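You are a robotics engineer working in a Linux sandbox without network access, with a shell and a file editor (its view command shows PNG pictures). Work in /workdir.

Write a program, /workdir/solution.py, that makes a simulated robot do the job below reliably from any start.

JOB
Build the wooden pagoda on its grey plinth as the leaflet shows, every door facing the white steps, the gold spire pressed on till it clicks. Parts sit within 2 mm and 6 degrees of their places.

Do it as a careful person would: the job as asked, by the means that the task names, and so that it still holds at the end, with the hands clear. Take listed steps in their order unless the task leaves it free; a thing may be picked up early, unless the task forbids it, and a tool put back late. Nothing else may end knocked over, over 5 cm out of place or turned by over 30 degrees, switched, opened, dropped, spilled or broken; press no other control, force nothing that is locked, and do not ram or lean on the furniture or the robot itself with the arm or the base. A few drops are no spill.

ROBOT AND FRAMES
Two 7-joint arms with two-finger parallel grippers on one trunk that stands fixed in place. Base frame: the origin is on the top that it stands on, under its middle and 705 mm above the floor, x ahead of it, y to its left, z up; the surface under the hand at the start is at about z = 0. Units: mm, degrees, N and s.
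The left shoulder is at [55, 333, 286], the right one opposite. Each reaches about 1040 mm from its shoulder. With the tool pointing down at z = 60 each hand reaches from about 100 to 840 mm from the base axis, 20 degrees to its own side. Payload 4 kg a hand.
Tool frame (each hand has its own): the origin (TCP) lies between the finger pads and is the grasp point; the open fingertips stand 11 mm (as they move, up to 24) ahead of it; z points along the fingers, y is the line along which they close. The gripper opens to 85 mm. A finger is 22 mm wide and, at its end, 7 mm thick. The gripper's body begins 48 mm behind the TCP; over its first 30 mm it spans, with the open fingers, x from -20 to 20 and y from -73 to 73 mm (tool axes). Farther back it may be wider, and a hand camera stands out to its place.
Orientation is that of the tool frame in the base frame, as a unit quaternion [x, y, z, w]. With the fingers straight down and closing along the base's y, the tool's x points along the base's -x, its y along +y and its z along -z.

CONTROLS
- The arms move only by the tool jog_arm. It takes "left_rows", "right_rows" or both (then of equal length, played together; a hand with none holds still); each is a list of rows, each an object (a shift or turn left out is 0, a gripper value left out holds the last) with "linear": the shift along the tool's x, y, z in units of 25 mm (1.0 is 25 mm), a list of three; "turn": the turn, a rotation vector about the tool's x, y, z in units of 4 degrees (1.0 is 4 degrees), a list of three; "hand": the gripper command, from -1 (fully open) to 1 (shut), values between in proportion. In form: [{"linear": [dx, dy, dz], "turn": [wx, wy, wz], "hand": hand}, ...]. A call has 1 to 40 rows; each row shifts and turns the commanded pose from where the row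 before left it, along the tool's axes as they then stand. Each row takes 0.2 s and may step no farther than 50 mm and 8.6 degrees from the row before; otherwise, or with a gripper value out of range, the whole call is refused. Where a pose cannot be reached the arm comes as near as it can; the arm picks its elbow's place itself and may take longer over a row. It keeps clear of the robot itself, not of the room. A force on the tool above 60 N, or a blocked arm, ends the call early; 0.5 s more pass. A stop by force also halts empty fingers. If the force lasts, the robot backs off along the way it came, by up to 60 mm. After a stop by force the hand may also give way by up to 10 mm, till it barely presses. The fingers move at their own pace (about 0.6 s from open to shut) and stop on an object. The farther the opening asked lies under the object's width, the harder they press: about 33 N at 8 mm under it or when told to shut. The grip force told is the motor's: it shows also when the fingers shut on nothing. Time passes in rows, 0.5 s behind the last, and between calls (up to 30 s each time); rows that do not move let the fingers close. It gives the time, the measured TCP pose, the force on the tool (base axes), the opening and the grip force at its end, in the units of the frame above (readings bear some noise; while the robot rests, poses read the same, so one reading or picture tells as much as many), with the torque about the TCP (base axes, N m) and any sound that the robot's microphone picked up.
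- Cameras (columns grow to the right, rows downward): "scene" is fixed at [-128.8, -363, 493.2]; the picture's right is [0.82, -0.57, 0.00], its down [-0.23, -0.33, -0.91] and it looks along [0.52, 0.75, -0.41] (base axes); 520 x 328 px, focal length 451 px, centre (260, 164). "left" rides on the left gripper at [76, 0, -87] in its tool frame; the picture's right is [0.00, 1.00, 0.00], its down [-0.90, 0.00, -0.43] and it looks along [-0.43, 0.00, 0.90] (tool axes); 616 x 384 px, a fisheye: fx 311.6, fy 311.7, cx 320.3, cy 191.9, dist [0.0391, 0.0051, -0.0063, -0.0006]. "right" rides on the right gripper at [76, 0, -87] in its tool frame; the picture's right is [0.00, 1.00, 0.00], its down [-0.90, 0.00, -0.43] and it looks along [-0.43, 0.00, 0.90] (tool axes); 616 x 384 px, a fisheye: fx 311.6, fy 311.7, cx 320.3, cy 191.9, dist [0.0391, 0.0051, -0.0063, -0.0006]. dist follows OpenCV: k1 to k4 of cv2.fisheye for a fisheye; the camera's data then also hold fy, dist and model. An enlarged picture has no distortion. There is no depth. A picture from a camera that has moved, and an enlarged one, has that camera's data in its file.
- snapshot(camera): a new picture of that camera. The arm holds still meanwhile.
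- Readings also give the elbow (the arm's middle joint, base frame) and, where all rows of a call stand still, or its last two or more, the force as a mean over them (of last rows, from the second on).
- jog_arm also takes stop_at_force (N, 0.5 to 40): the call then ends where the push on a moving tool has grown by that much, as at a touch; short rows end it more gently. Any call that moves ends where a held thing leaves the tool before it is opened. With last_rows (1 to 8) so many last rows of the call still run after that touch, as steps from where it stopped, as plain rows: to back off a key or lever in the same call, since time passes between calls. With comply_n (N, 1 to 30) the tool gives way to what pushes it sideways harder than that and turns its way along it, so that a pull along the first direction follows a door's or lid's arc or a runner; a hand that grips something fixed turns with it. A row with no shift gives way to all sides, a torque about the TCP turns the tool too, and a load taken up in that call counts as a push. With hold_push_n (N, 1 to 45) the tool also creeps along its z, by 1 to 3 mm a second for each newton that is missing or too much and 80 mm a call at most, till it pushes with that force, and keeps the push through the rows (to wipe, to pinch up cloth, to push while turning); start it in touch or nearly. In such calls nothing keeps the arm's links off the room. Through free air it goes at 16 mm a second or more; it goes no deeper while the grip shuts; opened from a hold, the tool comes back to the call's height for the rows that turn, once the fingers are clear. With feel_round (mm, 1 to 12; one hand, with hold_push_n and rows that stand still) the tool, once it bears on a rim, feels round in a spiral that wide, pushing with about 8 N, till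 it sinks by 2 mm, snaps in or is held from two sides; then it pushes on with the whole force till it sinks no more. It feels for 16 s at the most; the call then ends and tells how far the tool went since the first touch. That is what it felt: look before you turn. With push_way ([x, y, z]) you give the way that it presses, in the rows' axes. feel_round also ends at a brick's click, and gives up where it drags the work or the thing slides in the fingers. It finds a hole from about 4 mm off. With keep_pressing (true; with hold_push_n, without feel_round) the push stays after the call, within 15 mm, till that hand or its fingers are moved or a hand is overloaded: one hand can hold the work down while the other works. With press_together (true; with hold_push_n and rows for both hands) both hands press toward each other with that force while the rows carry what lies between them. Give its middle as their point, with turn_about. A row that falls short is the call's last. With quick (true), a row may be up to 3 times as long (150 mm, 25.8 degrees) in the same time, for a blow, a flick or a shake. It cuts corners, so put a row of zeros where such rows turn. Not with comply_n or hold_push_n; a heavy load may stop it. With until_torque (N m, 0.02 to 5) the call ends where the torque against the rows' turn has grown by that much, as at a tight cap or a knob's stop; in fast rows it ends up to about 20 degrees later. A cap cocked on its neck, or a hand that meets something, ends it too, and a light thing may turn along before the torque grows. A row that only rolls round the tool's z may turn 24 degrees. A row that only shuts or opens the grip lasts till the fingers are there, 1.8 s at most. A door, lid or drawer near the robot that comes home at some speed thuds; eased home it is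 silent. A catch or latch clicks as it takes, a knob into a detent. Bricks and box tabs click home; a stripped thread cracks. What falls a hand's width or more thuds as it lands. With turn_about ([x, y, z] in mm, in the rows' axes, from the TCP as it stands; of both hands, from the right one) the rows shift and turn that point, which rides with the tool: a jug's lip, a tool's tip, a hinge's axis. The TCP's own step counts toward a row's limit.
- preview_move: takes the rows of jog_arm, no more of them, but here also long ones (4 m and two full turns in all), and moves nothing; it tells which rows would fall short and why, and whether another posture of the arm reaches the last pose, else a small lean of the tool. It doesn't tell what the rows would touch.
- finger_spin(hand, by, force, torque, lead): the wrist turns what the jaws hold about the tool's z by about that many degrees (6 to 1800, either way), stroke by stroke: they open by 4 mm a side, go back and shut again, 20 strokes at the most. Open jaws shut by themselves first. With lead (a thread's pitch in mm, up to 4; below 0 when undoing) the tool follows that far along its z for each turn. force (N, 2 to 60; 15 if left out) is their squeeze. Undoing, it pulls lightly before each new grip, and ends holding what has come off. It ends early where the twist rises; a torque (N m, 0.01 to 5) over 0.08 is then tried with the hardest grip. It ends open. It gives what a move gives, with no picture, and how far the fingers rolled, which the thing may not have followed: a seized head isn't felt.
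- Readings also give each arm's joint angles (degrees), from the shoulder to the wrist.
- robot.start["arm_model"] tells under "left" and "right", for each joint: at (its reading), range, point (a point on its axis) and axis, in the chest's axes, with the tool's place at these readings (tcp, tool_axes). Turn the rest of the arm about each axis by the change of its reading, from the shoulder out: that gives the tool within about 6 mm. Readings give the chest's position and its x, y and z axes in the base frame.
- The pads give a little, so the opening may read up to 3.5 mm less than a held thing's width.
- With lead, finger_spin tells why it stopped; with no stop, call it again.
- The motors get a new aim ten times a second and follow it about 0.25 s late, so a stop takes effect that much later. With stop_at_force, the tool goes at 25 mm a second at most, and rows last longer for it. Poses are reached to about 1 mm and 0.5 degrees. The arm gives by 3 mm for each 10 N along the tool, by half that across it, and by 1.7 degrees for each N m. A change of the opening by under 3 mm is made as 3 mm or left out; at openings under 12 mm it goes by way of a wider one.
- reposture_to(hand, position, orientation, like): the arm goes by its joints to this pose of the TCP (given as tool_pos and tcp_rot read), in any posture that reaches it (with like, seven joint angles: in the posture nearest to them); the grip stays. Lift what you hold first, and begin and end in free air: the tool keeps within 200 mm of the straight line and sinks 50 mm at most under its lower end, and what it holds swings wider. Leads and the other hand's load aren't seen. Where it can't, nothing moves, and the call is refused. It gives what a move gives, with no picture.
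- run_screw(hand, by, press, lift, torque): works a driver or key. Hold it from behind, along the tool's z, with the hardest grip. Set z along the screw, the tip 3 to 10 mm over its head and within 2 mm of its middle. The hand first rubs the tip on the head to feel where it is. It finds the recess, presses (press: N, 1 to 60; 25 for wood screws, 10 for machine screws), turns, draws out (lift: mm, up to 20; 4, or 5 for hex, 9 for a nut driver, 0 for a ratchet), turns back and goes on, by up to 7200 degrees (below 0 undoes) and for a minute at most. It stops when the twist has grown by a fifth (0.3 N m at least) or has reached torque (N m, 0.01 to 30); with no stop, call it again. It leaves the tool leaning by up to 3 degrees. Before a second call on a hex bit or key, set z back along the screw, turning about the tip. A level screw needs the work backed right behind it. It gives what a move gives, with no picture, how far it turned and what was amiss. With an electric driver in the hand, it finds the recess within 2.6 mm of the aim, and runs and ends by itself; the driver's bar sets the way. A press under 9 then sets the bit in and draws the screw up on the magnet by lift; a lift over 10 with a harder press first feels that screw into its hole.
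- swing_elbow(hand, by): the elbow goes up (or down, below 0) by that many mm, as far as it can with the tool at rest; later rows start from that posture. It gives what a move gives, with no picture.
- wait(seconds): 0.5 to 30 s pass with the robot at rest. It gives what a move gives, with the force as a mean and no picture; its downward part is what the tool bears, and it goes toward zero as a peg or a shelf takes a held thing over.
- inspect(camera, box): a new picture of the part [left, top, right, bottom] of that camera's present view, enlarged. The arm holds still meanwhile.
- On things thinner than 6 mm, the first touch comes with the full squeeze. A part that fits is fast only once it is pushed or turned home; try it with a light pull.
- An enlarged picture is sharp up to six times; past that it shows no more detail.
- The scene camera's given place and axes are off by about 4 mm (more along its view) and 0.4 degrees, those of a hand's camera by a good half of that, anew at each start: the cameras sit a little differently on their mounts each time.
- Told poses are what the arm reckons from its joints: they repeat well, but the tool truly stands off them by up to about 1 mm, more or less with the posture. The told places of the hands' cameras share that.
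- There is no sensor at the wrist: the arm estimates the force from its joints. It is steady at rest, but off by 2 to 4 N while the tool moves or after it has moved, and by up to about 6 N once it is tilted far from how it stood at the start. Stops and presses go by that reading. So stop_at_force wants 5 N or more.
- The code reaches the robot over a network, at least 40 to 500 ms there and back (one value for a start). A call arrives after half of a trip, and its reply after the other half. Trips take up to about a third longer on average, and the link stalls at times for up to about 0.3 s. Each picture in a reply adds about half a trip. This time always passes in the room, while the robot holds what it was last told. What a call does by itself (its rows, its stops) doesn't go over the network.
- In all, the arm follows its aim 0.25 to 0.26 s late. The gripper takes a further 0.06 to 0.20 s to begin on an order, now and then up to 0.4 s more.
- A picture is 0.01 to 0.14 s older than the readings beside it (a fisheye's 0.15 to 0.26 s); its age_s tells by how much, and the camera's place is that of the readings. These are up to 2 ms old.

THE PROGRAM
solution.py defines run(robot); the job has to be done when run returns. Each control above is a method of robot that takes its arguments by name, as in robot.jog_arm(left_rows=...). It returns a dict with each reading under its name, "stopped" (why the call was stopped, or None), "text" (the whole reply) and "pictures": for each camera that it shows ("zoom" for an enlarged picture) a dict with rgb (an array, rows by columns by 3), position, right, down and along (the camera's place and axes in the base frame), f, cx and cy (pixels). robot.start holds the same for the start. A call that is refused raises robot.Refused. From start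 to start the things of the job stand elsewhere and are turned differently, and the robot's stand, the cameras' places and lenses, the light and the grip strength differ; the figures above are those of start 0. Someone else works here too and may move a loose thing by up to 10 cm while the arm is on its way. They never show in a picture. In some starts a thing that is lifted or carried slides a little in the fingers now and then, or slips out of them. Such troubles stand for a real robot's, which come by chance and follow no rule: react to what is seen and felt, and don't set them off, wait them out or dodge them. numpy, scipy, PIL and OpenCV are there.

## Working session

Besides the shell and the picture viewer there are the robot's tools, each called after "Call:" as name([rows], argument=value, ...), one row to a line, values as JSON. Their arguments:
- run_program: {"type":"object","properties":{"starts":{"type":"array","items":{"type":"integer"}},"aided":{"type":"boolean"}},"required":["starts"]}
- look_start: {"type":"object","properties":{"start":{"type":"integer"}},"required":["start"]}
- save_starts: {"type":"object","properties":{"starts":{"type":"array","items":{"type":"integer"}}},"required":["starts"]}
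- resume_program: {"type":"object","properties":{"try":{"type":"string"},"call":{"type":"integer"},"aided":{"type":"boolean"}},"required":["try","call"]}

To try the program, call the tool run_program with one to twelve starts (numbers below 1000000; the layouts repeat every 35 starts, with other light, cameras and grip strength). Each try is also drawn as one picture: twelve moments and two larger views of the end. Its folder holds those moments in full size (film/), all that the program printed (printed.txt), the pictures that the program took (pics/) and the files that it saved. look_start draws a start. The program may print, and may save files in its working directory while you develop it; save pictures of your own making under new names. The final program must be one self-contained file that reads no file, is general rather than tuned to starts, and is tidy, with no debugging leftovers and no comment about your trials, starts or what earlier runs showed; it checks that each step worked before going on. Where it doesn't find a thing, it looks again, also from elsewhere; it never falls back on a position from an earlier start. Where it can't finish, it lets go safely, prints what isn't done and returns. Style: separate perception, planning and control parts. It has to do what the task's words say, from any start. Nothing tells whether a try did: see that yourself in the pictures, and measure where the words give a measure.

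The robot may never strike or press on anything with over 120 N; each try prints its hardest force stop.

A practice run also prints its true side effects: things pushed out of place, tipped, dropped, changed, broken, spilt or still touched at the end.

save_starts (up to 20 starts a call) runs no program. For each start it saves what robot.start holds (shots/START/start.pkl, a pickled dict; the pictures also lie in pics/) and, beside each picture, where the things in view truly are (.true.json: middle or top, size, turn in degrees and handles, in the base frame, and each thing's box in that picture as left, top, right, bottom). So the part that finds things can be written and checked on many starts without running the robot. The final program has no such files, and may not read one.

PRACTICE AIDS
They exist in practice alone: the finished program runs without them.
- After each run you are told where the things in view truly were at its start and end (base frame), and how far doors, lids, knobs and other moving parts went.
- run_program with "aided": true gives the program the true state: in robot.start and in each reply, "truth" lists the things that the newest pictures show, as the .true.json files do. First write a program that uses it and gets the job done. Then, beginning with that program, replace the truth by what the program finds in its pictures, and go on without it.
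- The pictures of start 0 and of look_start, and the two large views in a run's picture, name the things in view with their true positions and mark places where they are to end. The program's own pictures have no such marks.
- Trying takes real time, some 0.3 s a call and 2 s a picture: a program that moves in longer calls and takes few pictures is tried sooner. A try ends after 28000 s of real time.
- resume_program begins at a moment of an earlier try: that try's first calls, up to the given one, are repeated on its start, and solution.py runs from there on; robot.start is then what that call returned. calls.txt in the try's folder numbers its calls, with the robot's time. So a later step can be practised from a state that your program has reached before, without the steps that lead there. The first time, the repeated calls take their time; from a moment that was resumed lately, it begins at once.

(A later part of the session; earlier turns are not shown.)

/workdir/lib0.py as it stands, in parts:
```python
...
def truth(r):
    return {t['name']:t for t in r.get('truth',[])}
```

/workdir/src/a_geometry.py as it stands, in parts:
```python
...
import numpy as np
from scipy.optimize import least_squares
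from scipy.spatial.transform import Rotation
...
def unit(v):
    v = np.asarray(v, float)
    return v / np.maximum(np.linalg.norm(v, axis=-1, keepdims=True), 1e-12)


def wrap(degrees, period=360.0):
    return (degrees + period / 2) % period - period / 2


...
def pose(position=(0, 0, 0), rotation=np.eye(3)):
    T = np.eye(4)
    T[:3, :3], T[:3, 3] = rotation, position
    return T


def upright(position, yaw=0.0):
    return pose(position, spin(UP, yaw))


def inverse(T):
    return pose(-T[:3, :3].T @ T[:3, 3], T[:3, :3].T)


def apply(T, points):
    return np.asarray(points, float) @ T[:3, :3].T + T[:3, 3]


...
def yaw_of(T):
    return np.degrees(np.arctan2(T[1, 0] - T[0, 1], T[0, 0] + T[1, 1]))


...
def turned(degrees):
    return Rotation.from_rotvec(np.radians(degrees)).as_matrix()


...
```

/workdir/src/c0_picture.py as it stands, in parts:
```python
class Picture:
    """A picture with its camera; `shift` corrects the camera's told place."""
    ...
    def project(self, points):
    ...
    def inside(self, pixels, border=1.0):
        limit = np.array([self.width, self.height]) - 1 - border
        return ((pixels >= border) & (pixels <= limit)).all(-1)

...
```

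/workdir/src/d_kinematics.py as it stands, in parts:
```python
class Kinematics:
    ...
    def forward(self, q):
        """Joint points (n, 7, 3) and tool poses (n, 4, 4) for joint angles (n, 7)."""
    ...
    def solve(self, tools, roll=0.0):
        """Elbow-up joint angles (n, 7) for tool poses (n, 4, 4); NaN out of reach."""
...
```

View /workdir/v/a.png

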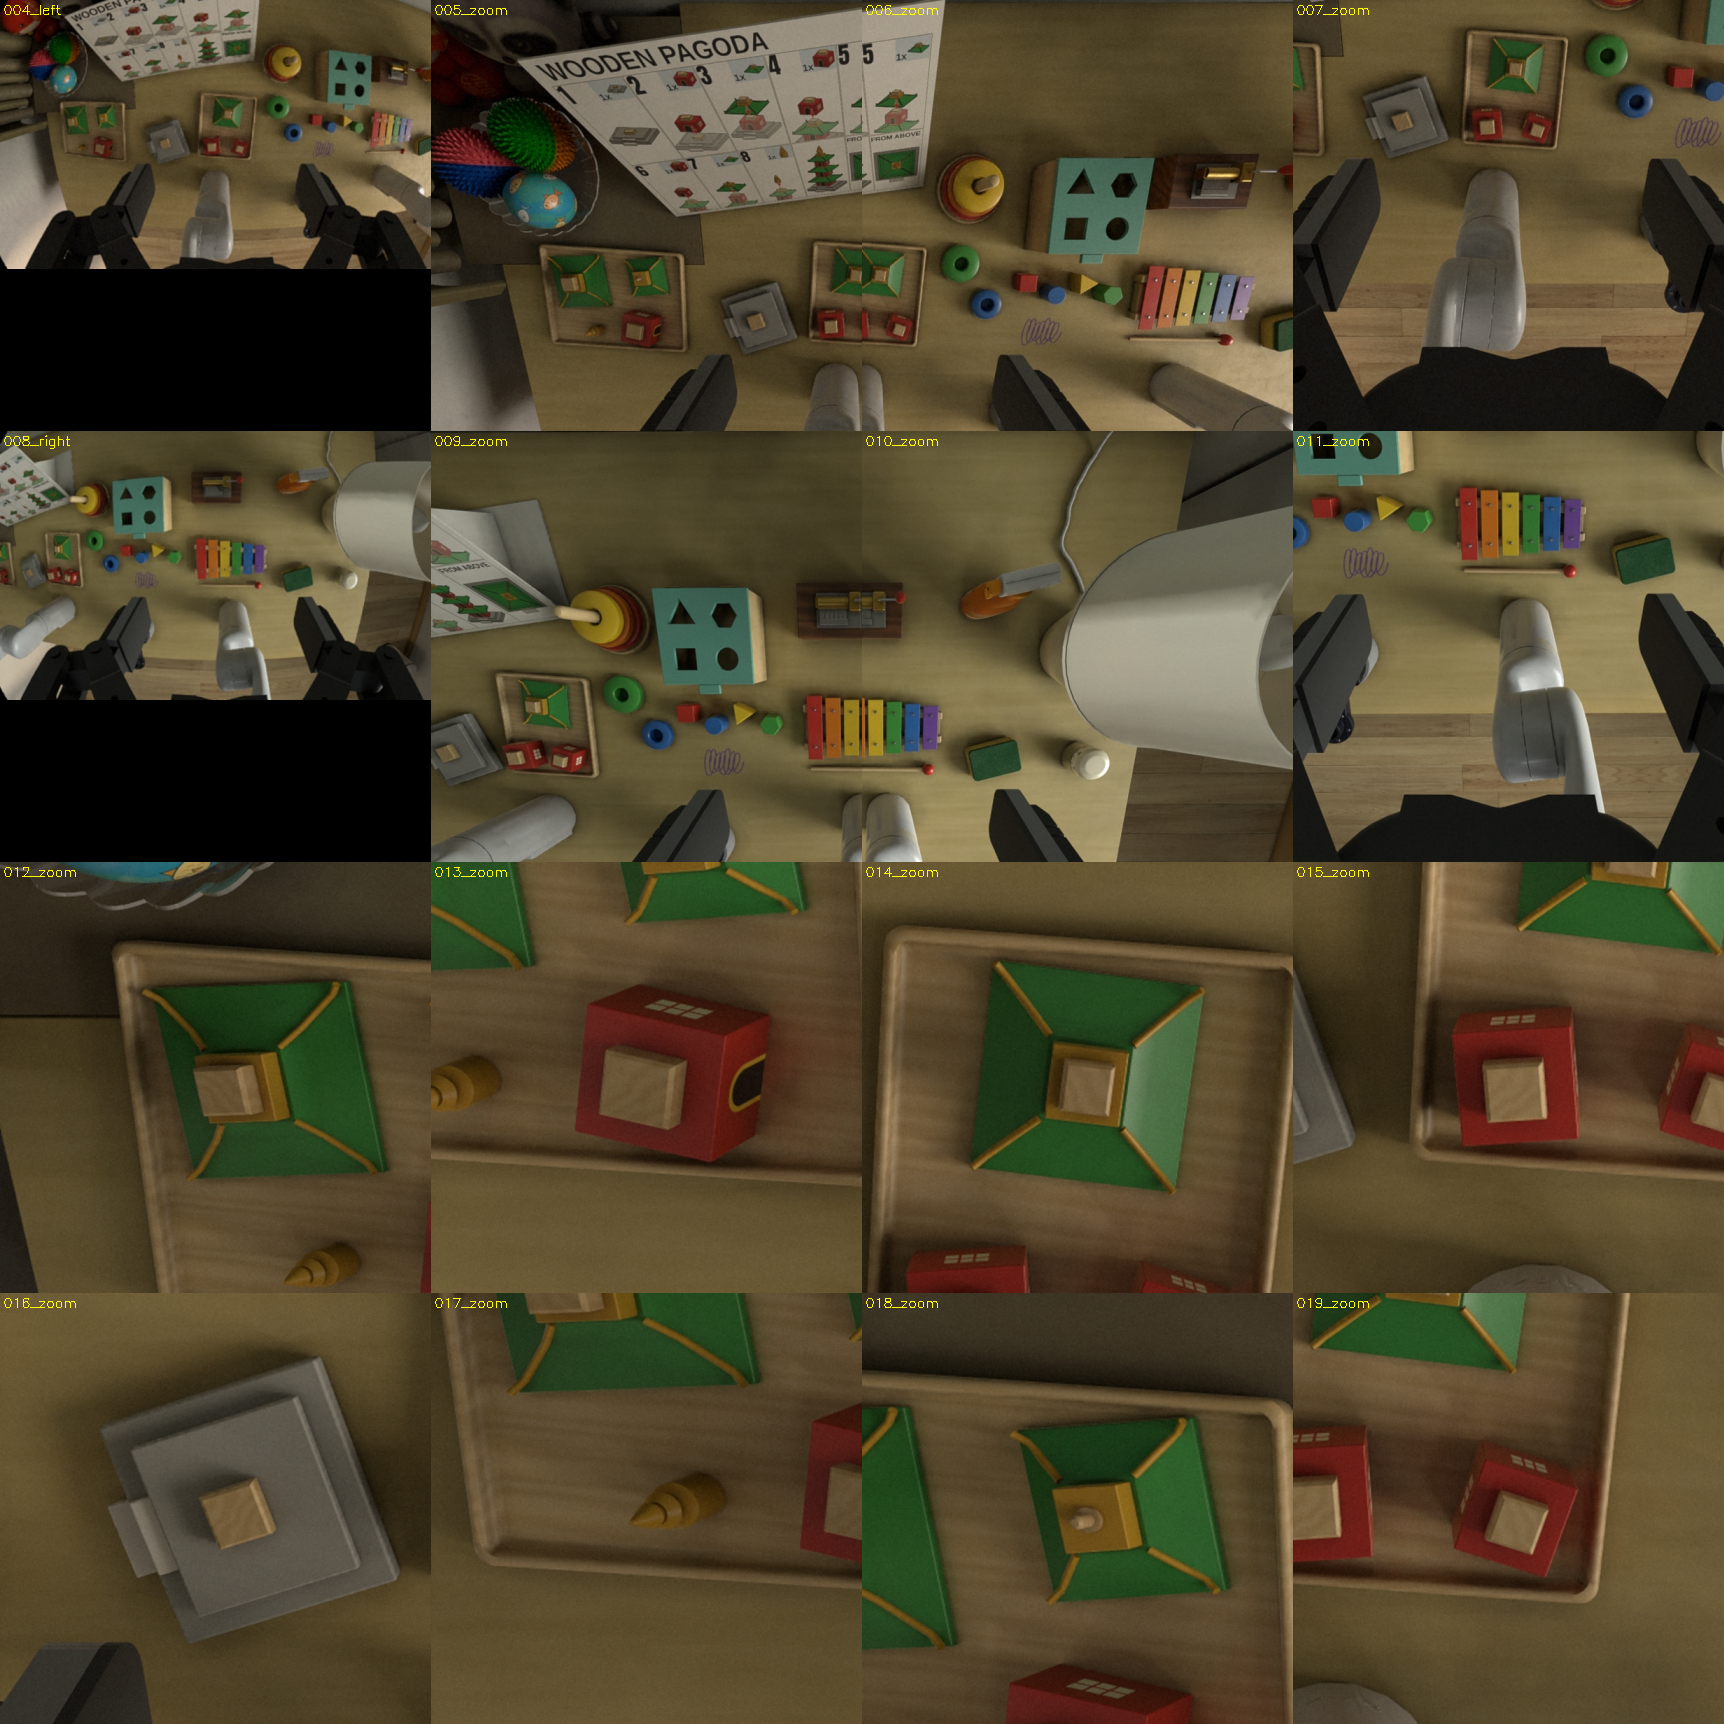

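Call:
run_program(starts=[3,7,11,24,33,12,31,18], aided=true)

```text
start 3: the program ran to its end; ended at 14 s after 18 calls; force stops 0; side effects: none; picture: runs/009_start3/film.png
truly, at the start (base frame, mm): pagoda plinth middle [226.0, 309.0, 17.0], turned -66.0 degrees; large pagoda storey middle [227.0, 585.0, 28.0], turned -17.0 degrees; large pagoda roof middle [324.0, 693.0, 24.0], turned -91.0 degrees; medium pagoda storey middle [237.0, 165.0, 28.0], turned -172.0 degrees; medium pagoda roof middle [337.0, 125.0, 24.0], turned -93.0 degrees; small pagoda storey middle [237.0, 81.0, 28.0], turned -104.0 degrees; small pagoda roof middle [325.0, 562.0, 24.0], turned -89.0 degrees; pagoda spire middle [226.0, 681.0, 26.0], turned -97.0 degrees; yellow stacking ring middle [500.0, -25.0, 61.0], turned -90.0 degrees; orange stacking ring middle [500.0, -25.0, 43.0], turned -90.0 degrees; wooden play tray middle [284.0, 633.0, 7.0], turned -97.0 degrees; green stacking ring middle [365.0, -15.0, 9.0], turned -90.0 degrees; red stacking ring middle [500.0, -25.0, 25.0], turned -90.0 degrees; ring stacker middle [500.0, -25.0, 72.0], turned -90.0 degrees; wooden play tray middle [293.0, 125.0, 7.0], turned -90.0 degrees; blue stacking ring middle [285.0, -70.0, 9.0], turned -90.0 degrees
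truly, at the end (base frame, mm): pagoda plinth middle [226.0, 309.0, 17.0], turned -66.0 degrees; large pagoda storey middle [227.0, 585.0, 28.0], turned -17.0 degrees; large pagoda roof middle [324.0, 693.0, 24.0], turned -91.0 degrees; medium pagoda storey middle [237.0, 165.0, 28.0], turned -172.0 degrees; medium pagoda roof middle [337.0, 125.0, 24.0], turned -93.0 degrees; small pagoda storey middle [237.0, 81.0, 28.0], turned -104.0 degrees; small pagoda roof middle [325.0, 562.0, 24.0], turned -89.0 degrees; pagoda spire middle [226.0, 681.0, 26.0], turned -97.0 degrees
  want [330. 300. 565.] [  7.9  -8.1   0.   66.4   1.8 109.8  -7.2]
rep left [330.3, 299.8, 565.1] [4.7, -8.0, -2.1, 66.3, 0.9, 109.9, -6.4] F [-0.4, -0.1, 0.1] w 85.1 0.2 t 5.3 None []
  want [ 330. -300.  565.] [  7.9  -8.1   0.   66.4   1.8 109.8  -7.2]
rep right [330.3, -299.6, 565.0] [8.7, -8.1, 0.6, 66.3, 1.8, 110.0, -7.1] F [-0.6, 1.2, -2.0] w 85.1 0.1 t 13.0 None []

start 7: the program ran to its end; ended at 21 s after 18 calls; force stops 0; side effects: none; picture: runs/009_start7/film.png
truly, at the start (base frame, mm): pagoda plinth middle [354.0, -53.0, 17.0], turned -100.0 degrees; large pagoda storey middle [198.0, 206.0, 28.0], turned -29.0 degrees; large pagoda roof middle [315.0, 292.0, 24.0], turned -103.0 degrees; medium pagoda storey middle [270.0, -204.0, 28.0], turned -169.0 degrees; medium pagoda roof middle [372.0, -238.0, 24.0], turned -90.0 degrees; small pagoda storey middle [275.0, -288.0, 28.0], turned -101.0 degrees; small pagoda roof middle [289.0, 164.0, 24.0], turned -101.0 degrees; pagoda spire middle [216.0, 300.0, 26.0], turned -109.0 degrees; teal fish ball middle [478.0, 284.0, 52.0], turned -90.0 degrees; leaflet middle [554.0, -134.0, 133.0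], turned -92.0 degrees; green and orange spiky ball middle [579.0, 269.0, 59.0], turned 11.0 degrees; pink and blue spiky ball middle [535.0, 369.0, 59.0], turned 13.0 degrees; clear scalloped dish middle [531.0, 308.0, 15.0], turned -90.0 degrees; wooden play tray middle [263.0, 242.0, 7.0], turned -109.0 degrees; wooden play tray middle [328.0, -240.0, 7.0], turned -87.0 degrees; grey plush raccoon middle [719.0, 226.0, 90.0]
truly, at the end (base frame, mm): pagoda plinth middle [354.0, -53.0, 17.0], turned -100.0 degrees; large pagoda storey middle [198.0, 206.0, 28.0], turned -29.0 degrees; large pagoda roof middle [315.0, 292.0, 24.0], turned -103.0 degrees; medium pagoda storey middle [270.0, -204.0, 28.0], turned -169.0 degrees; medium pagoda roof middle [372.0, -238.0, 24.0], turned -90.0 degrees; small pagoda storey middle [275.0, -288.0, 28.0], turned -101.0 degrees; small pagoda roof middle [289.0, 164.0, 24.0], turned -101.0 degrees; pagoda spire middle [216.0, 300.0, 26.0], turned -109.0 degrees; curtain middle [532.0, 544.0, 681.0], its own corners [[800.0, 584.0, 9.0], [304.0, 438.0, 9.0], [340.0, 454.0, 1655.0], [793.0, 585.0, 1655.0]], 2% lying open
  want [330. 300. 565.] [  7.9  -8.2   0.   66.4   1.7 109.8  -7.1]
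rep left [329.7, 299.7, 564.8] [5.7, -8.1, -1.9, 66.3, 1.6, 109.9, -6.7] F [0.0, 0.6, -1.2] w 85.3 0.1 t 8.5 None []
  want [ 330. -300.  565.] [  8.   -8.1   0.   66.4   1.7 109.8  -7.2]
rep right [330.1, -300.2, 564.8] [4.8, -8.2, -2.0, 66.5, 1.0, 109.7, -6.1] F [-1.1, -0.4, 0.2] w 85.3 0.0 t 16.9 None []

start 11: the program ran to its end; ended at 24 s after 18 calls; force stops 0; side effects: none; picture: runs/009_start11/film.png
truly, at the start (base frame, mm): pagoda plinth middle [239.0, -34.0, 17.0], turned 170.0 degrees; large pagoda storey middle [247.0, 173.0, 28.0], turned -6.0 degrees; large pagoda roof middle [320.0, 299.0, 24.0], turned -80.0 degrees; medium pagoda storey middle [248.0, -187.0, 28.0], turned -174.0 degrees; medium pagoda roof middle [347.0, -230.0, 24.0], turned -95.0 degrees; small pagoda storey middle [245.0, -271.0, 28.0], turned -106.0 degrees; small pagoda roof middle [347.0, 170.0, 24.0], turned -78.0 degrees; pagoda spire middle [226.0, 267.0, 26.0], turned -86.0 degrees; pink and blue spiky ball middle [535.0, 369.0, 59.0], turned 13.0 degrees; teal fish ball middle [478.0, 284.0, 52.0], turned -90.0 degrees; green and orange spiky ball middle [579.0, 269.0, 59.0], turned 11.0 degrees; leaflet middle [543.0, -129.0, 133.0], turned -90.0 degrees; clear scalloped dish middle [531.0, 308.0, 15.0], turned -90.0 degrees; red plush dog middle [717.0, 406.0, 103.0]; grey plush raccoon middle [719.0, 226.0, 90.0]; wooden play tray middle [292.0, 231.0, 7.0], turned -86.0 degrees
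truly, at the end (base frame, mm): pagoda plinth middle [239.0, -34.0, 17.0], turned 170.0 degrees; large pagoda storey middle [247.0, 173.0, 28.0], turned -6.0 degrees; large pagoda roof middle [320.0, 299.0, 24.0], turned -80.0 degrees; medium pagoda storey middle [248.0, -187.0, 28.0], turned -174.0 degrees; medium pagoda roof middle [347.0, -230.0, 24.0], turned -95.0 degrees; small pagoda storey middle [245.0, -271.0, 28.0], turned -106.0 degrees; small pagoda roof middle [347.0, 170.0, 24.0], turned -78.0 degrees; pagoda spire middle [226.0, 267.0, 26.0], turned -86.0 degrees; curtain middle [532.0, 544.0, 681.0], its own corners [[800.0, 584.0, 9.0], [305.0, 440.0, 9.0], [340.0, 454.0, 1655.0], [793.0, 585.0, 1655.0]], 2% lying open
  want [330. 300. 565.] [  7.9  -8.1   0.   66.4   1.8 109.8  -7.2]
rep left [330.1, 299.9, 564.9] [6.6, -8.1, -0.9, 66.3, 1.4, 109.8, -6.6] F [0.0, -0.8, 0.3] w 85.2 0.0 t 8.8 None []
  want [ 330. -300.  565.] [  7.9  -8.1   0.   66.4   1.7 109.8  -7.2]
rep right [330.5, -300.5, 565.0] [4.8, -8.0, -2.2, 66.3, 1.2, 109.9, -6.4] F [-0.6, 0.6, 0.3] w 85.2 0.1 t 17.1 None []

start 24: the program ran to its end; ended at 23 s after 18 calls; force stops 0; side effects: none; picture: runs/009_start24/film.png
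truly, at the start (base frame, mm): pagoda plinth middle [265.0, 252.0, 17.0], turned -24.0 degrees; large pagoda storey middle [190.0, 496.0, 28.0], turned -27.0 degrees; large pagoda roof middle [304.0, 586.0, 24.0], turned -101.0 degrees; medium pagoda storey middle [233.0, 68.0, 28.0], turned -158.0 degrees; medium pagoda roof middle [340.0, 53.0, 24.0], turned -79.0 degrees; small pagoda storey middle [253.0, -14.0, 28.0], turned -90.0 degrees; small pagoda roof middle [282.0, 457.0, 24.0], turned -99.0 degrees; pagoda spire middle [205.0, 591.0, 26.0], turned -107.0 degrees; teal fish ball middle [478.0, 584.0, 52.0], turned -90.0 degrees; yellow stacking ring middle [500.0, -125.0, 61.0], turned -90.0 degrees; wooden play tray middle [297.0, 42.0, 7.0], turned -76.0 degrees; orange stacking ring middle [500.0, -125.0, 43.0], turned -90.0 degrees; wooden play tray middle [254.0, 533.0, 7.0], turned -107.0 degrees; green stacking ring middle [365.0, -115.0, 9.0], turned -90.0 degrees; pink and blue spiky ball middle [535.0, 669.0, 59.0], turned 13.0 degrees; green and orange spiky ball middle [579.0, 569.0, 59.0], turned 11.0 degrees
truly, at the end (base frame, mm): pagoda plinth middle [265.0, 252.0, 17.0], turned -24.0 degrees; large pagoda storey middle [190.0, 496.0, 28.0], turned -27.0 degrees; large pagoda roof middle [304.0, 586.0, 24.0], turned -101.0 degrees; medium pagoda storey middle [233.0, 68.0, 28.0], turned -158.0 degrees; medium pagoda roof middle [340.0, 53.0, 24.0], turned -79.0 degrees; small pagoda storey middle [253.0, -14.0, 28.0], turned -90.0 degrees; small pagoda roof middle [282.0, 457.0, 24.0], turned -99.0 degrees; pagoda spire middle [205.0, 591.0, 26.0], turned -107.0 degrees
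  want [330. 300. 565.] [  7.9  -8.1   0.   66.4   1.7 109.9  -7.1]
rep left [330.1, 300.0, 564.8] [4.0, -8.1, -2.9, 66.4, 1.1, 109.8, -6.6] F [0.9, 0.5, -0.4] w 85.1 0.1 t 7.6 None []
  want [ 330. -300.  565.] [  8.   -8.1   0.   66.3   1.8 109.9  -7.2]
rep right [329.8, -300.0, 564.9] [10.0, -8.2, 1.5, 66.4, 2.1, 109.9, -7.4] F [-0.2, 1.6, 1.6] w 85.1 0.0 t 15.6 None []

start 33: the program ran to its end; ended at 16 s after 18 calls; force stops 0; side effects: none; picture: runs/009_start33/film.png
truly, at the start (base frame, mm): pagoda plinth middle [354.0, 460.0, 17.0], turned -172.0 degrees; large pagoda storey middle [217.0, 691.0, 28.0], turned -19.0 degrees; large pagoda roof middle [317.0, 796.0, 24.0], turned -93.0 degrees; medium pagoda storey middle [240.0, 295.0, 28.0], turned -177.0 degrees; medium pagoda roof middle [336.0, 247.0, 24.0], turned -98.0 degrees; small pagoda storey middle [233.0, 211.0, 28.0], turned -109.0 degrees; small pagoda roof middle [314.0, 665.0, 24.0], turned -91.0 degrees; pagoda spire middle [218.0, 787.0, 26.0], turned -99.0 degrees; shape sorter lid middle [463.0, -115.0, 89.0], turned to -0.0 degrees (shut 0.0, open 115.0); yellow stacking ring middle [500.0, 75.0, 61.0], turned -90.0 degrees; red cube block middle [330.0, -40.0, 16.0], turned -90.0 degrees; orange stacking ring middle [500.0, 75.0, 43.0], turned -90.0 degrees; shape sorter box middle [465.0, -115.0, 43.0], turned -90.0 degrees; blue cylinder block middle [308.0, -93.0, 19.0], turned -73.0 degrees; green stacking ring middle [365.0, 85.0, 9.0], turned -90.0 degrees; blue stacking ring middle [285.0, 30.0, 9.0], turned -90.0 degrees
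truly, at the end (base frame, mm): pagoda plinth middle [354.0, 460.0, 17.0], turned -172.0 degrees; large pagoda storey middle [217.0, 691.0, 28.0], turned -19.0 degrees; large pagoda roof middle [317.0, 796.0, 24.0], turned -93.0 degrees; medium pagoda storey middle [240.0, 295.0, 28.0], turned -177.0 degrees; medium pagoda roof middle [336.0, 247.0, 24.0], turned -98.0 degrees; small pagoda storey middle [233.0, 211.0, 28.0], turned -109.0 degrees; small pagoda roof middle [314.0, 665.0, 24.0], turned -91.0 degrees; pagoda spire middle [218.0, 787.0, 26.0], turned -99.0 degrees
truly, parts that move: shape sorter lid turns from 0 (shut) to 115 (open) degrees: -0 at the start, -0 to -0 on the way, -0 at the end
  want [330. 300. 565.] [  7.9  -8.1   0.   66.4   1.7 109.8  -7.1]
rep left [329.9, 299.6, 564.9] [7.6, -8.1, -0.3, 66.3, 1.7, 109.9, -7.0] F [0.2, -1.7, -1.0] w 85.2 0.0 t 4.6 None []
  want [ 330. -300.  565.] [  7.9  -8.1   0.   66.4   1.7 109.8  -7.2]
rep right [330.3, -300.2, 565.2] [10.7, -8.3, 2.1, 66.5, 2.1, 109.7, -7.7] F [-0.1, 1.6, -0.5] w 85.2 0.0 t 12.5 None []

start 12: the program ran to its end; ended at 22 s after 18 calls; force stops 0; side effects: none; picture: runs/009_start12/film.png
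truly, at the start (base frame, mm): pagoda plinth middle [345.0, -52.0, 17.0], turned -142.0 degrees; large pagoda storey middle [206.0, 191.0, 28.0], turned -12.0 degrees; large pagoda roof middle [293.0, 308.0, 24.0], turned -86.0 degrees; medium pagoda storey middle [273.0, -212.0, 28.0], turned -175.0 degrees; medium pagoda roof middle [371.0, -257.0, 24.0], turned -96.0 degrees; small pagoda storey middle [269.0, -296.0, 28.0], turned -107.0 degrees; small pagoda roof middle [306.0, 177.0, 24.0], turned -84.0 degrees; pagoda spire middle [196.0, 286.0, 26.0], turned -92.0 degrees; teal fish ball middle [478.0, 284.0, 52.0], turned -90.0 degrees; leaflet middle [578.0, -67.0, 133.0], turned -90.0 degrees; green and orange spiky ball middle [579.0, 269.0, 59.0], turned 11.0 degrees; pink and blue spiky ball middle [535.0, 369.0, 59.0], turned 13.0 degrees; wooden play tray middle [327.0, -255.0, 7.0], turned -93.0 degrees; clear scalloped dish middle [531.0, 308.0, 15.0], turned -90.0 degrees; wooden play tray middle [258.0, 244.0, 7.0], turned -92.0 degrees; yellow stacking ring middle [500.0, -425.0, 61.0], turned -90.0 degrees
truly, at the end (base frame, mm): pagoda plinth middle [345.0, -52.0, 17.0], turned -142.0 degrees; large pagoda storey middle [206.0, 191.0, 28.0], turned -12.0 degrees; large pagoda roof middle [293.0, 308.0, 24.0], turned -86.0 degrees; medium pagoda storey middle [273.0, -212.0, 28.0], turned -175.0 degrees; medium pagoda roof middle [371.0, -257.0, 24.0], turned -96.0 degrees; small pagoda storey middle [269.0, -296.0, 28.0], turned -107.0 degrees; small pagoda roof middle [306.0, 177.0, 24.0], turned -84.0 degrees; pagoda spire middle [196.0, 286.0, 26.0], turned -92.0 degrees; curtain middle [532.0, 544.0, 681.0], its own corners [[800.0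, 584.0, 9.0], [304.0, 438.0, 9.0], [340.0, 454.0, 1655.0], [793.0, 585.0, 1655.0]], 2% lying open
  want [330. 300. 565.] [  8.   -8.1   0.   66.4   1.8 109.8  -7.2]
rep left [330.0, 300.0, 564.8] [4.5, -8.0, -2.5, 66.3, 1.2, 109.9, -6.3] F [1.0, 0.1, -0.9] w 85.1 0.1 t 8.9 None []
  want [ 330. -300.  565.] [  7.9  -8.2   0.   66.4   1.7 109.8  -7.1]
rep right [330.1, -299.9, 564.8] [7.8, -8.1, -0.2, 66.4, 1.9, 109.9, -7.3] F [0.5, 0.2, -0.6] w 85.1 0.1 t 17.2 None []

start 31: the program ran to its end; ended at 28 s after 18 calls; force stops 0; side effects: none; picture: runs/009_start31/film.png
truly, at the start (base frame, mm): pagoda plinth middle [203.0, -93.0, 17.0], turned 120.0 degrees; large pagoda storey middle [183.0, 121.0, 28.0], turned -12.0 degrees; large pagoda roof middle [269.0, 238.0, 24.0], turned -86.0 degrees; medium pagoda storey middle [175.0, -260.0, 28.0], turned -165.0 degrees; medium pagoda roof middle [279.0, -288.0, 24.0], turned -86.0 degrees; small pagoda storey middle [185.0, -343.0, 28.0], turned -97.0 degrees; small pagoda roof middle [282.0, 108.0, 24.0], turned -84.0 degrees; pagoda spire middle [172.0, 217.0, 26.0], turned -92.0 degrees; leaflet middle [524.0, -155.0, 133.0], turned -91.0 degrees; teal fish ball middle [428.0, 234.0, 52.0], turned -90.0 degrees; green and orange spiky ball middle [529.0, 219.0, 59.0], turned 11.0 degrees; pink and blue spiky ball middle [485.0, 319.0, 59.0], turned 13.0 degrees; yellow stacking ring middle [450.0, -475.0, 61.0], turned -90.0 degrees; orange stacking ring middle [450.0, -475.0, 43.0], turned -90.0 degrees; grey plush raccoon middle [669.0, 176.0, 90.0]; clear scalloped dish middle [481.0, 258.0, 15.0], turned -90.0 degrees
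truly, at the end (base frame, mm): pagoda plinth middle [203.0, -93.0, 17.0], turned 120.0 degrees; large pagoda storey middle [183.0, 121.0, 28.0], turned -12.0 degrees; large pagoda roof middle [269.0, 238.0, 24.0], turned -86.0 degrees; medium pagoda storey middle [175.0, -260.0, 28.0], turned -165.0 degrees; medium pagoda roof middle [279.0, -288.0, 24.0], turned -86.0 degrees; small pagoda storey middle [185.0, -343.0, 28.0], turned -97.0 degrees; small pagoda roof middle [282.0, 108.0, 24.0], turned -84.0 degrees; pagoda spire middle [172.0, 217.0, 26.0], turned -92.0 degrees; curtain middle [482.0, 494.0, 681.0], its own corners [[750.0, 534.0, 9.0], [254.0, 391.0, 9.0], [290.0, 404.0, 1655.0], [743.0, 535.0, 1655.0]], 2% lying open
  want [330. 300. 565.] [  7.9  -8.2   0.   66.4   1.7 109.8  -7.2]
rep left [329.7, 300.2, 564.6] [6.2, -8.1, -1.4, 66.4, 1.6, 109.9, -6.7] F [-0.5, 0.8, -0.6] w 85.1 0.0 t 8.7 None []
  want [ 330. -300.  565.] [  8.   -8.1   0.   66.4   1.8 109.8  -7.2]
rep right [329.8, -300.2, 565.1] [5.1, -8.0, -2.2, 66.1, 1.5, 110.1, -6.6] F [1.1, -0.7, -1.4] w 85.1 0.0 t 17.3 None []

start 18: the program ran to its end; ended at 23 s after 18 calls; force stops 0; side effects: none; picture: runs/009_start18/film.png
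truly, at the start (base frame, mm): pagoda plinth middle [274.0, 445.0, 17.0], turned -114.0 degrees; large pagoda storey middle [191.0, 655.0, 28.0], turned -3.0 degrees; large pagoda roof middle [258.0, 784.0, 24.0], turned -77.0 degrees; medium pagoda storey middle [181.0, 288.0, 28.0], turned -168.0 degrees; medium pagoda roof middle [283.0, 255.0, 24.0], turned -89.0 degrees; small pagoda storey middle [187.0, 204.0, 28.0], turned -100.0 degrees; small pagoda roof middle [292.0, 657.0, 24.0], turned -75.0 degrees; pagoda spire middle [166.0, 748.0, 26.0], turned -83.0 degrees; yellow stacking ring middle [450.0, 75.0, 61.0], turned -90.0 degrees; shape sorter lid middle [413.0, -115.0, 89.0], turned to -0.0 degrees (shut 0.0, open 115.0); orange stacking ring middle [450.0, 75.0, 43.0], turned -90.0 degrees; red stacking ring middle [450.0, 75.0, 25.0], turned -90.0 degrees; ring stacker middle [450.0, 75.0, 72.0], turned -90.0 degrees; green stacking ring middle [315.0, 85.0, 9.0], turned -90.0 degrees; shape sorter box middle [415.0, -115.0, 43.0], turned -90.0 degrees; red cube block middle [280.0, -40.0, 16.0], turned -90.0 degrees
truly, at the end (base frame, mm): pagoda plinth middle [274.0, 445.0, 17.0], turned -114.0 degrees; large pagoda storey middle [191.0, 655.0, 28.0], turned -3.0 degrees; large pagoda roof middle [258.0, 784.0, 24.0], turned -77.0 degrees; medium pagoda storey middle [181.0, 288.0, 28.0], turned -168.0 degrees; medium pagoda roof middle [283.0, 255.0, 24.0], turned -89.0 degrees; small pagoda storey middle [187.0, 204.0, 28.0], turned -100.0 degrees; small pagoda roof middle [292.0, 657.0, 24.0], turned -75.0 degrees; pagoda spire middle [166.0, 748.0, 26.0], turned -83.0 degrees
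truly, parts that move: shape sorter lid turns from 0 (shut) to 115 (open) degrees: -0 at the start, -0 to -0 on the way, -0 at the end
  want [330. 300. 565.] [  7.9  -8.1   0.   66.4   1.7 109.8  -7.1]
rep left [330.2, 300.0, 564.8] [5.1, -8.0, -2.1, 66.3, 1.4, 109.9, -6.7] F [-2.1, 1.8, 1.1] w 85.3 0.0 t 4.9 None []
  want [ 330. -300.  565.] [  8.   -8.1   0.   66.4   1.8 109.8  -7.2]
rep right [329.9, -300.4, 565.4] [10.0, -8.3, 1.5, 66.5, 2.2, 109.8, -7.4] F [0.0, -0.1, -0.1] w 85.3 0.0 t 13.0 None []
```

```bash
cd /workdir; sed -i 's/^from scipy.optimize import least_squares/from scipy.spatial import ConvexHull/' src/a_geometry.py
cat > src/b_shapes.py <<'E'


class Solid:
    """A convex body of one colour: the hull of its corners."""

    def __init__(self, corners, colour):
        self.corners, self.colour = np.asarray(corners, float), colour
        hull = ConvexHull(self.corners)
        self.middle = self.corners.mean(0)
        self.triangles, self.facets = self.corners[hull.simplices], hull.equations
        self.planes = np.unique(hull.equations.round(5), axis=0)
        pairs = [(i, j, np.delete(hull.simplices[i], k)) for i, row in enumerate(hull.neighbors)
                 for k, j in enumerate(row) if i < j]
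        self.sides = np.array([p[:2] for p in pairs])
        self.edges = self.corners[np.array([p[2] for p in pairs])]

    def outline(self, eye, spacing):
        """Points and directions along the outline that is seen from the eye."""
        facing = self.facets[:, :3] @ eye + self.facets[:, 3] > 0
        a, b = self.edges[facing[self.sides[:, 0]] != facing[self.sides[:, 1]]].transpose(1, 0, 2)
        lengths = np.linalg.norm(b - a, axis=1)
        ends = np.cumsum(lengths)
        along = np.arange(spacing / 2, ends[-1] if len(ends) else 0, spacing)
        i = np.searchsorted(ends, along)
        directions = unit(b - a)[i]
        return b[i] - directions * (ends[i] - along)[:, None], directions

    def skin(self, spacing):
        """Points spread evenly over the surface, with their normals."""
        a, b, c = self.triangles.transpose(1, 0, 2)
        ends = np.cumsum(np.linalg.norm(np.cross(b - a, c - a), axis=1) / 2)
        i = np.searchsorted(ends, np.arange(0.5, ends[-1] / spacing ** 2) * spacing ** 2)
        u, v = (np.arange(len(i)) * np.array([[0.754878], [0.569840]]) + 0.5) % 1
        u, v = np.where(u + v > 1, [1 - u, 1 - v], [u, v])
        return a[i] + u[:, None] * (b - a)[i] + v[:, None] * (c - a)[i], self.facets[i, :3]

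    def hides(self, eye, points, margin=-0.25):
        """Whether the body, grown by the margin, stands between the eye and each point."""
        start = self.planes[:, :3] @ eye + self.planes[:, 3] - margin
        rate = (points - eye) @ self.planes[:, :3].T
        rate[np.abs(rate) < 1e-9] = 1e-9
        t = -start / rate
        return np.where(rate < 0, t, 0).max(1).clip(0) < np.where(rate > 0, t, 1).min(1).clip(None, 1)

    def distance(self, points):
        """Distance of the points from the body; somewhat short off its edges."""
        return (points @ self.planes[:, :3].T + self.planes[:, 3]).max(-1)


def block(x, y, z, colour):
    return Solid(list(itertools.product(x, y, z)), colour)


def square(profile, colour):
    """A square body through (height, width) pairs."""
    return Solid([(sx * w / 2, sy * w / 2, z) for z, w in profile for sx in (-1, 1) for sy in (-1, 1)], colour)


def lathed(profile, colour):
    """A round body through (height, diameter) pairs."""
    angles = np.linspace(0, 2 * np.pi, 24, endpoint=False)
    return Solid([(d / 2 * np.cos(a), d / 2 * np.sin(a), z) for z, d in profile for a in angles], colour)


def hidden(eye, points, bodies, margin=-0.25):
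    """Whether any of the (solids, pose) bodies hides each point from the eye."""
    result = np.zeros(len(points), bool)
    for solids, T in bodies:
        back = inverse(T)
        local_eye, local = apply(back, eye), apply(back, points)
        for solid in solids:
            result |= solid.hides(local_eye, local, margin)
    return result


# ======================================================================
# The kit (each part's origin is the middle of its underside, -y its front)
# ======================================================================
TENON = 10.0
TRAY_FLOOR = 6.0


@dataclass(eq=False)
class Part:
    name: str
    kind: str
    colour: str
    solids: list
    width: float
    seat: float         # height at which the next part rests on this one
    grip_width: float
    grip_span: tuple    # heights between which the pads may bear
    period: float       # turn after which its shape repeats; 0 if round
    extras: list = field(default_factory=list)

    @property
    def corners(self):
        return np.vstack([solid.corners for solid in self.solids])

    @property
    def height(self):
        return self.corners[:, 2].max()

    @property
    def middle(self):
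        return np.array([0, 0, self.height / 2])


def tenon(foot, width):
    return square([(foot, width), (foot + TENON - 1.5, width), (foot + TENON, width - 3)], "wood")


def storey(size, width, tenon_width):
    solids = [square([(0, width), (34, width)], "red"), tenon(34, tenon_width)]
    return Part(f"{size} storey", "storey", "red", solids, width, 34, width, (8, 34), 90)


def roof(size, width, collar, top):
    solids = [square([(0, width), (4, width), (16, collar + 2)], "green"),
              square([(16, collar), (26, collar)], "gold"), *top]
    inner, outer = collar / 2 + 1, width / 2 + 1
    ribs = [Solid(apply(upright((0, 0, 0), yaw), [(r + s, r - s, z + up) for r, z in ((inner, 15), (outer, 5))
                                                  for s in (-1.5, 1.5) for up in (0, 4)]), "gold")
            for yaw in (0, 90, 180, 270)]
    return Part(f"{size} roof", "roof", "green", solids, width, 26, collar, (17.5, 26), 90, ribs)


PLINTH = Part("plinth", "plinth", "grey", [
    square([(0, 120), (14, 120)], "grey"), square([(14, 96), (24, 96)], "grey"), tenon(24, 28),
    block((-18, 18), (-69, -60), (0, 10), "white"), block((-18, 18), (-60, -48), (14, 20), "white")],
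    120, 24, 0, (0, 0), 360)
SPIRE = Part("spire", "spire", "gold", [
    lathed([(0, 20), (16, 20), (19, 12)], "gold"), lathed([(19, 11), (23, 16), (27, 9)], "gold"),
    lathed([(27, 8), (30, 11), (40, 2)], "gold")], 20, 40, 20, (3, 16), 0)
PIN = [lathed([(26, 11), (27, 11)], "wood"), lathed([(27, 6), (35, 6), (36, 4)], "wood")]
LEAFLET_ORDER = [
    storey("large", 56, 28), roof("large", 100, 34, [tenon(26, 24)]),
    storey("medium", 48, 24), roof("medium", 86, 30, [tenon(26, 20)]),
    storey("small", 40, 20), roof("small", 72, 28, PIN), SPIRE]
KIT = [PLINTH, *LEAFLET_ORDER]


def fingertip(opening):
    """How far the fingertips stand ahead of the TCP; their linkage swings them forward."""
    return np.sqrt(57.15 ** 2 - (opening / 2 - 5) ** 2) - 32.0


def pads(opening):
    tip = fingertip(opening)
    return [block((-11, 11), (s * opening / 2, s * (opening / 2 + 6.5)), (tip - 37.5, tip), "grey") for s in (-1, 1)]


def hand_solids(opening):
    """The parts of the gripper that its own camera sees, in the tool frame."""
    tip, half = fingertip(opening), opening / 2
    fingers = [block((-11, 11), (s * (half + 6), s * (half + 14)), (tip - 40, tip - 6), "black") for s in (-1, 1)]
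    links = [Solid([(x, s * y, z) for x in (-19, 19) for y, z in
                    ((half - 2, tip - 40), (half + 30, tip - 36), (half + 32, tip - 52), (70, -85), (10, -85))], "black")
             for s in (-1, 1)]
    return [*pads(opening), *fingers, *links]
E
cat > src/c1_fit.py <<'E'


def sample(image, pixels):
    """The image's values at fractional pixels of any array shape."""
    flat = np.asarray(pixels, np.float32).reshape(-1, 2)
    rows = -(-len(flat) // 1024)
    grid = np.resize(flat, (rows, 1024, 2)) if len(flat) else np.zeros((1, 1, 2), np.float32)
    values = cv2.remap(image, grid, None, cv2.INTER_LINEAR, borderMode=cv2.BORDER_REPLICATE)
    return values.reshape(-1, *image.shape[2:])[:len(flat)].reshape(*np.shape(pixels)[:-1], *image.shape[2:])


def contrast_image(rgb, blur):
    """Two colour channels and a weaker brightness channel, evened out for shade."""
    image = cv2.GaussianBlur(rgb.astype(np.float32), (0, 0), blur)
    level = cv2.blur(image.mean(2), (41, 41))[..., None] + 8
    mix = np.array([[1, -1, 0], [0.5, 0.5, -1], [0.2, 0.2, 0.2]], np.float32)
    return image @ mix.T / level


@dataclass
class Fit:
    pose: np.ndarray
    agreement: float    # share of the outline that lies on edges of the picture
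    coverage: float     # share of the outline that the picture shows


def visible_outline(picture, solids, T, covers, extras, spacing):
    """Outline points in view, their outward directions in the picture, and their share of all."""
    eye = apply(inverse(T), picture.eye)
    parts = [solid.outline(eye, spacing) for solid in solids]
    middles = np.vstack([np.tile(solid.middle, (len(p), 1)) for solid, (p, _) in zip(solids, parts)])
    local, directions = (np.vstack(column) for column in zip(*parts))
    own = ~hidden(eye, local, [(solids, np.eye(4))]) & ~hidden(eye, local, [(extras, np.eye(4))], 0.5)
    points = apply(T, local[own])
    pixels = picture.project(points)
    along = unit(picture.project(apply(T, local[own] + 0.2 * directions[own])) - pixels)
    normals = along[:, ::-1] * [1, -1]
    normals *= np.sign(((pixels - picture.project(apply(T, middles[own]))) * normals).sum(1))[:, None]
    shown = picture.inside(pixels, 4) & ~hidden(picture.eye, points, covers, 1.0)
    return points[shown], normals[shown], shown.mean() if len(shown) else 0.0


def edge_offsets(image, pixels, normals, reach, stride):
    """How far along each normal the best edge lies, in pixels, and its strength."""
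    steps = np.arange(-np.ceil(reach / stride) - 2, np.ceil(reach / stride) + 3) * stride
    tangents = normals[:, ::-1] * [1, -1]
    grid = pixels[:, None] + steps[:, None] * normals[:, None]
    profile = sum(sample(image, grid + k * stride * tangents[:, None]) for k in (-2, 0, 2)) / 3
    slope = np.linalg.norm(profile[:, 2:] - profile[:, :-2], axis=-1)
    before, here, after = slope[:, :-2], slope[:, 1:-1], slope[:, 2:]
    peaks = np.where((here >= before) & (here > after), here, 0)
    best = (peaks * np.exp(-0.5 * (steps[2:-2] / reach) ** 2)).argmax(1)
    a, b, c = (v[np.arange(len(best)), best] for v in (before, here, after))
    fraction = np.clip(0.5 * (a - c) / np.minimum(a - 2 * b + c, -1e-9), -0.5, 0.5)
    return steps[2:-2][best] + fraction * stride, peaks[np.arange(len(best)), best]


def fit_edges(picture, solids, guess, doubt, covers=(), extras=(), reach=4.0):
    """Move a model from the guess till its outline lies on the picture's edges.

    `doubt` holds how far the guess may be off: three shifts (mm) and three turns
    (degrees) in the base's axes. `reach` is the first search distance in mm.
    """
    pivot = np.mean([solid.middle for solid in solids], 0)
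    centre = apply(guess, pivot)
    scale = picture.scale(centre)
    size = np.ptp(np.vstack([solid.corners for solid in solids]), axis=0).max()
    stiffness = np.diag(1 / np.maximum(doubt, 1e-3) ** 2)
    change, T, agreement, coverage = np.zeros(6), guess, 0.0, 0.0
    finest = max(0.6, 2.0 / scale)
    for search in np.geomspace(max(reach, finest), finest, 4):
        stride = max(1.0, search * scale / 8)
        image = contrast_image(picture.rgb, stride)
        for _ in range(3):
            points, normals, coverage = visible_outline(picture, solids, T, covers, extras, size / 45)
            if len(points) < 12:
                return Fit(guess, 0.0, coverage)
            pixels = picture.project(points)
            offsets, strength = edge_offsets(image, pixels, normals, search * scale, stride)
            offsets, trust = offsets / scale, np.clip(strength / 0.12, 0, 1) * (strength > 0.02)
            arms = points - centre - change[:3]
            motions = [np.tile(e, (len(arms), 1)) for e in np.eye(3)] + [np.cross(e, arms) * np.pi / 180 for e in np.eye(3)]
            J = np.stack([((picture.project(points + 0.1 * m) - pixels) * normals).sum(1) for m in motions], 1) / (0.1 * scale)
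            step = np.zeros(6)
            for _ in range(5):
                weights = trust / (1 + ((offsets - J @ step) / (0.35 * search)) ** 2) ** 2 * (12 / len(points)) / (0.2 * search) ** 2
                step = np.linalg.solve(J.T @ (J * weights[:, None]) + stiffness, J.T @ (weights * offsets) - stiffness @ change)
            change += step
            R = turned(change[3:]) @ guess[:3, :3]
            T = pose(centre + change[:3] - R @ pivot, R)
            agreement = np.mean((np.abs(offsets - J @ step) < 0.75 * finest) & (strength > 0.03))
    return Fit(T, agreement, coverage)
E
cat > dev.py <<'E'
import json, glob, pickle, os, sys
exec(''.join(open(f).read() for f in sorted(glob.glob('/workdir/src/[a-e]*.py'))))
np.set_printoptions(precision=2,suppress=True,linewidth=170)
def load(path, shift=(0,0,0)):
    d=json.load(open(path[:-4]+'.json')); d['rgb']=cv2.imread(path)[:,:,::-1].copy(); return Picture(d,shift)
def tname(p): return 'pagoda '+p.name if ' ' not in p.name else p.name.replace(' ',' pagoda ')
def tpose(p,t):
    T=upright([*t['centre'][:2],t['foot_top_z'][0]],t['yaw'])
    return T@pose((0,4.5,0)) if p is PLINTH else T
def tool_of(pic):
    A=np.array([[0,1,0],[-0.9026,0,-0.4305],[-0.4305,0,0.9026]]).T
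    R=pic.axes@A.T
    return pose(pic.eye-R@[76,0,-87],R)
def overlay(pic,bodies,covers=(),k=1,gain=None):
    im=pic.rgb[:,:,::-1].astype(float); im=np.clip(im*(gain or 110/im.mean()),0,255).astype(np.uint8)
    im=cv2.resize(im,None,fx=k,fy=k,interpolation=cv2.INTER_CUBIC)
    for solids,T in bodies:
        P,N,_=visible_outline(pic,solids,T,covers,(),1.0)
        for u,v in pic.project(P): cv2.circle(im,(int(round((u+.5)*k-.5)),int(round((v+.5)*k-.5))),0,(255,255,0),1)
    return im
def tile(ims,cols,name,sc=1):
    ims=[cv2.resize(i,None,fx=sc,fy=sc,interpolation=cv2.INTER_AREA) if sc!=1 else i for i in ims]
    h=max(i.shape[0] for i in ims); w=max(i.shape[1] for i in ims)
    ims=[cv2.copyMakeBorder(i,0,h-i.shape[0],0,w-i.shape[1],0) for i in ims]
    while len(ims)%cols: ims.append(np.zeros_like(ims[0]))
    cv2.imwrite(name,np.vstack([np.hstack(ims[k:k+cols]) for k in range(0,len(ims),cols)]))
SURV=sorted(glob.glob('/workdir/runs/00[89]_start*'))
def survey_zooms(d):
    tr=json.load(open(d+'/truth.json')); names=sorted(n for n in tr if 'pagoda' in n)
    for k,n in enumerate(names):
        p=[q for q in KIT if tname(q)==n][0]
        yield p,load(f'{d}/pics/{12+k:03d}_zoom.png'),tpose(p,tr[n])
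E
cat > t1.py <<'E'
exec(open('dev.py').read())
import time
for d in SURV:
    ims=[]; out=[]
    for p,pic,T in survey_zooms(d):
        t=time.time(); f=fit_edges(pic,p.solids,T,[8,8,0.01,0,0,5 if p.period else 0],extras=p.extras,reach=6)
        out.append(f"{p.name[:1]}{p.kind[:2]} {f.pose[0,3]-T[0,3]:.1f},{f.pose[1,3]-T[1,3]:.1f},{wrap(yaw_of(f.pose)-yaw_of(T)):.1f} a{f.agreement:.2f}")
        ims.append(overlay(pic,[(p.solids,f.pose)])[90:530,90:530])
    print(d[-7:],' | '.join(out),round(time.time()-t,2))
    if d.endswith('start7'):
        tile(ims,4,'v/a.png')
E
python3 t1.py
```

```text
_start2 lro 0.8,-3.0,0.5 a0.67 | lst 1.1,-2.5,1.2 a0.71 | mro 0.3,-1.2,-0.2 a0.84 | mst 0.9,-1.1,-1.0 a0.83 | ppl 0.1,0.8,-0.5 a0.30 | ssp 1.7,-2.7,0.0 a0.94 | sro 0.9,-1.9,-0.2 a0.42 | sst 0.6,-0.5,-0.2 a0.84 0.07Traceback (most recent call last):
  File "/workdir/t1.py", line 5, in <module>
    for p,pic,T in survey_zooms(d):
                   ~~~~~~~~~~~~^^^
  File "<string>", line 32, in survey_zooms
  File "<string>", line 5, in load
FileNotFoundError: [Errno 2] No such file or directory: '/workdir/runs/009_start11/pics/018_zoom.json'
```

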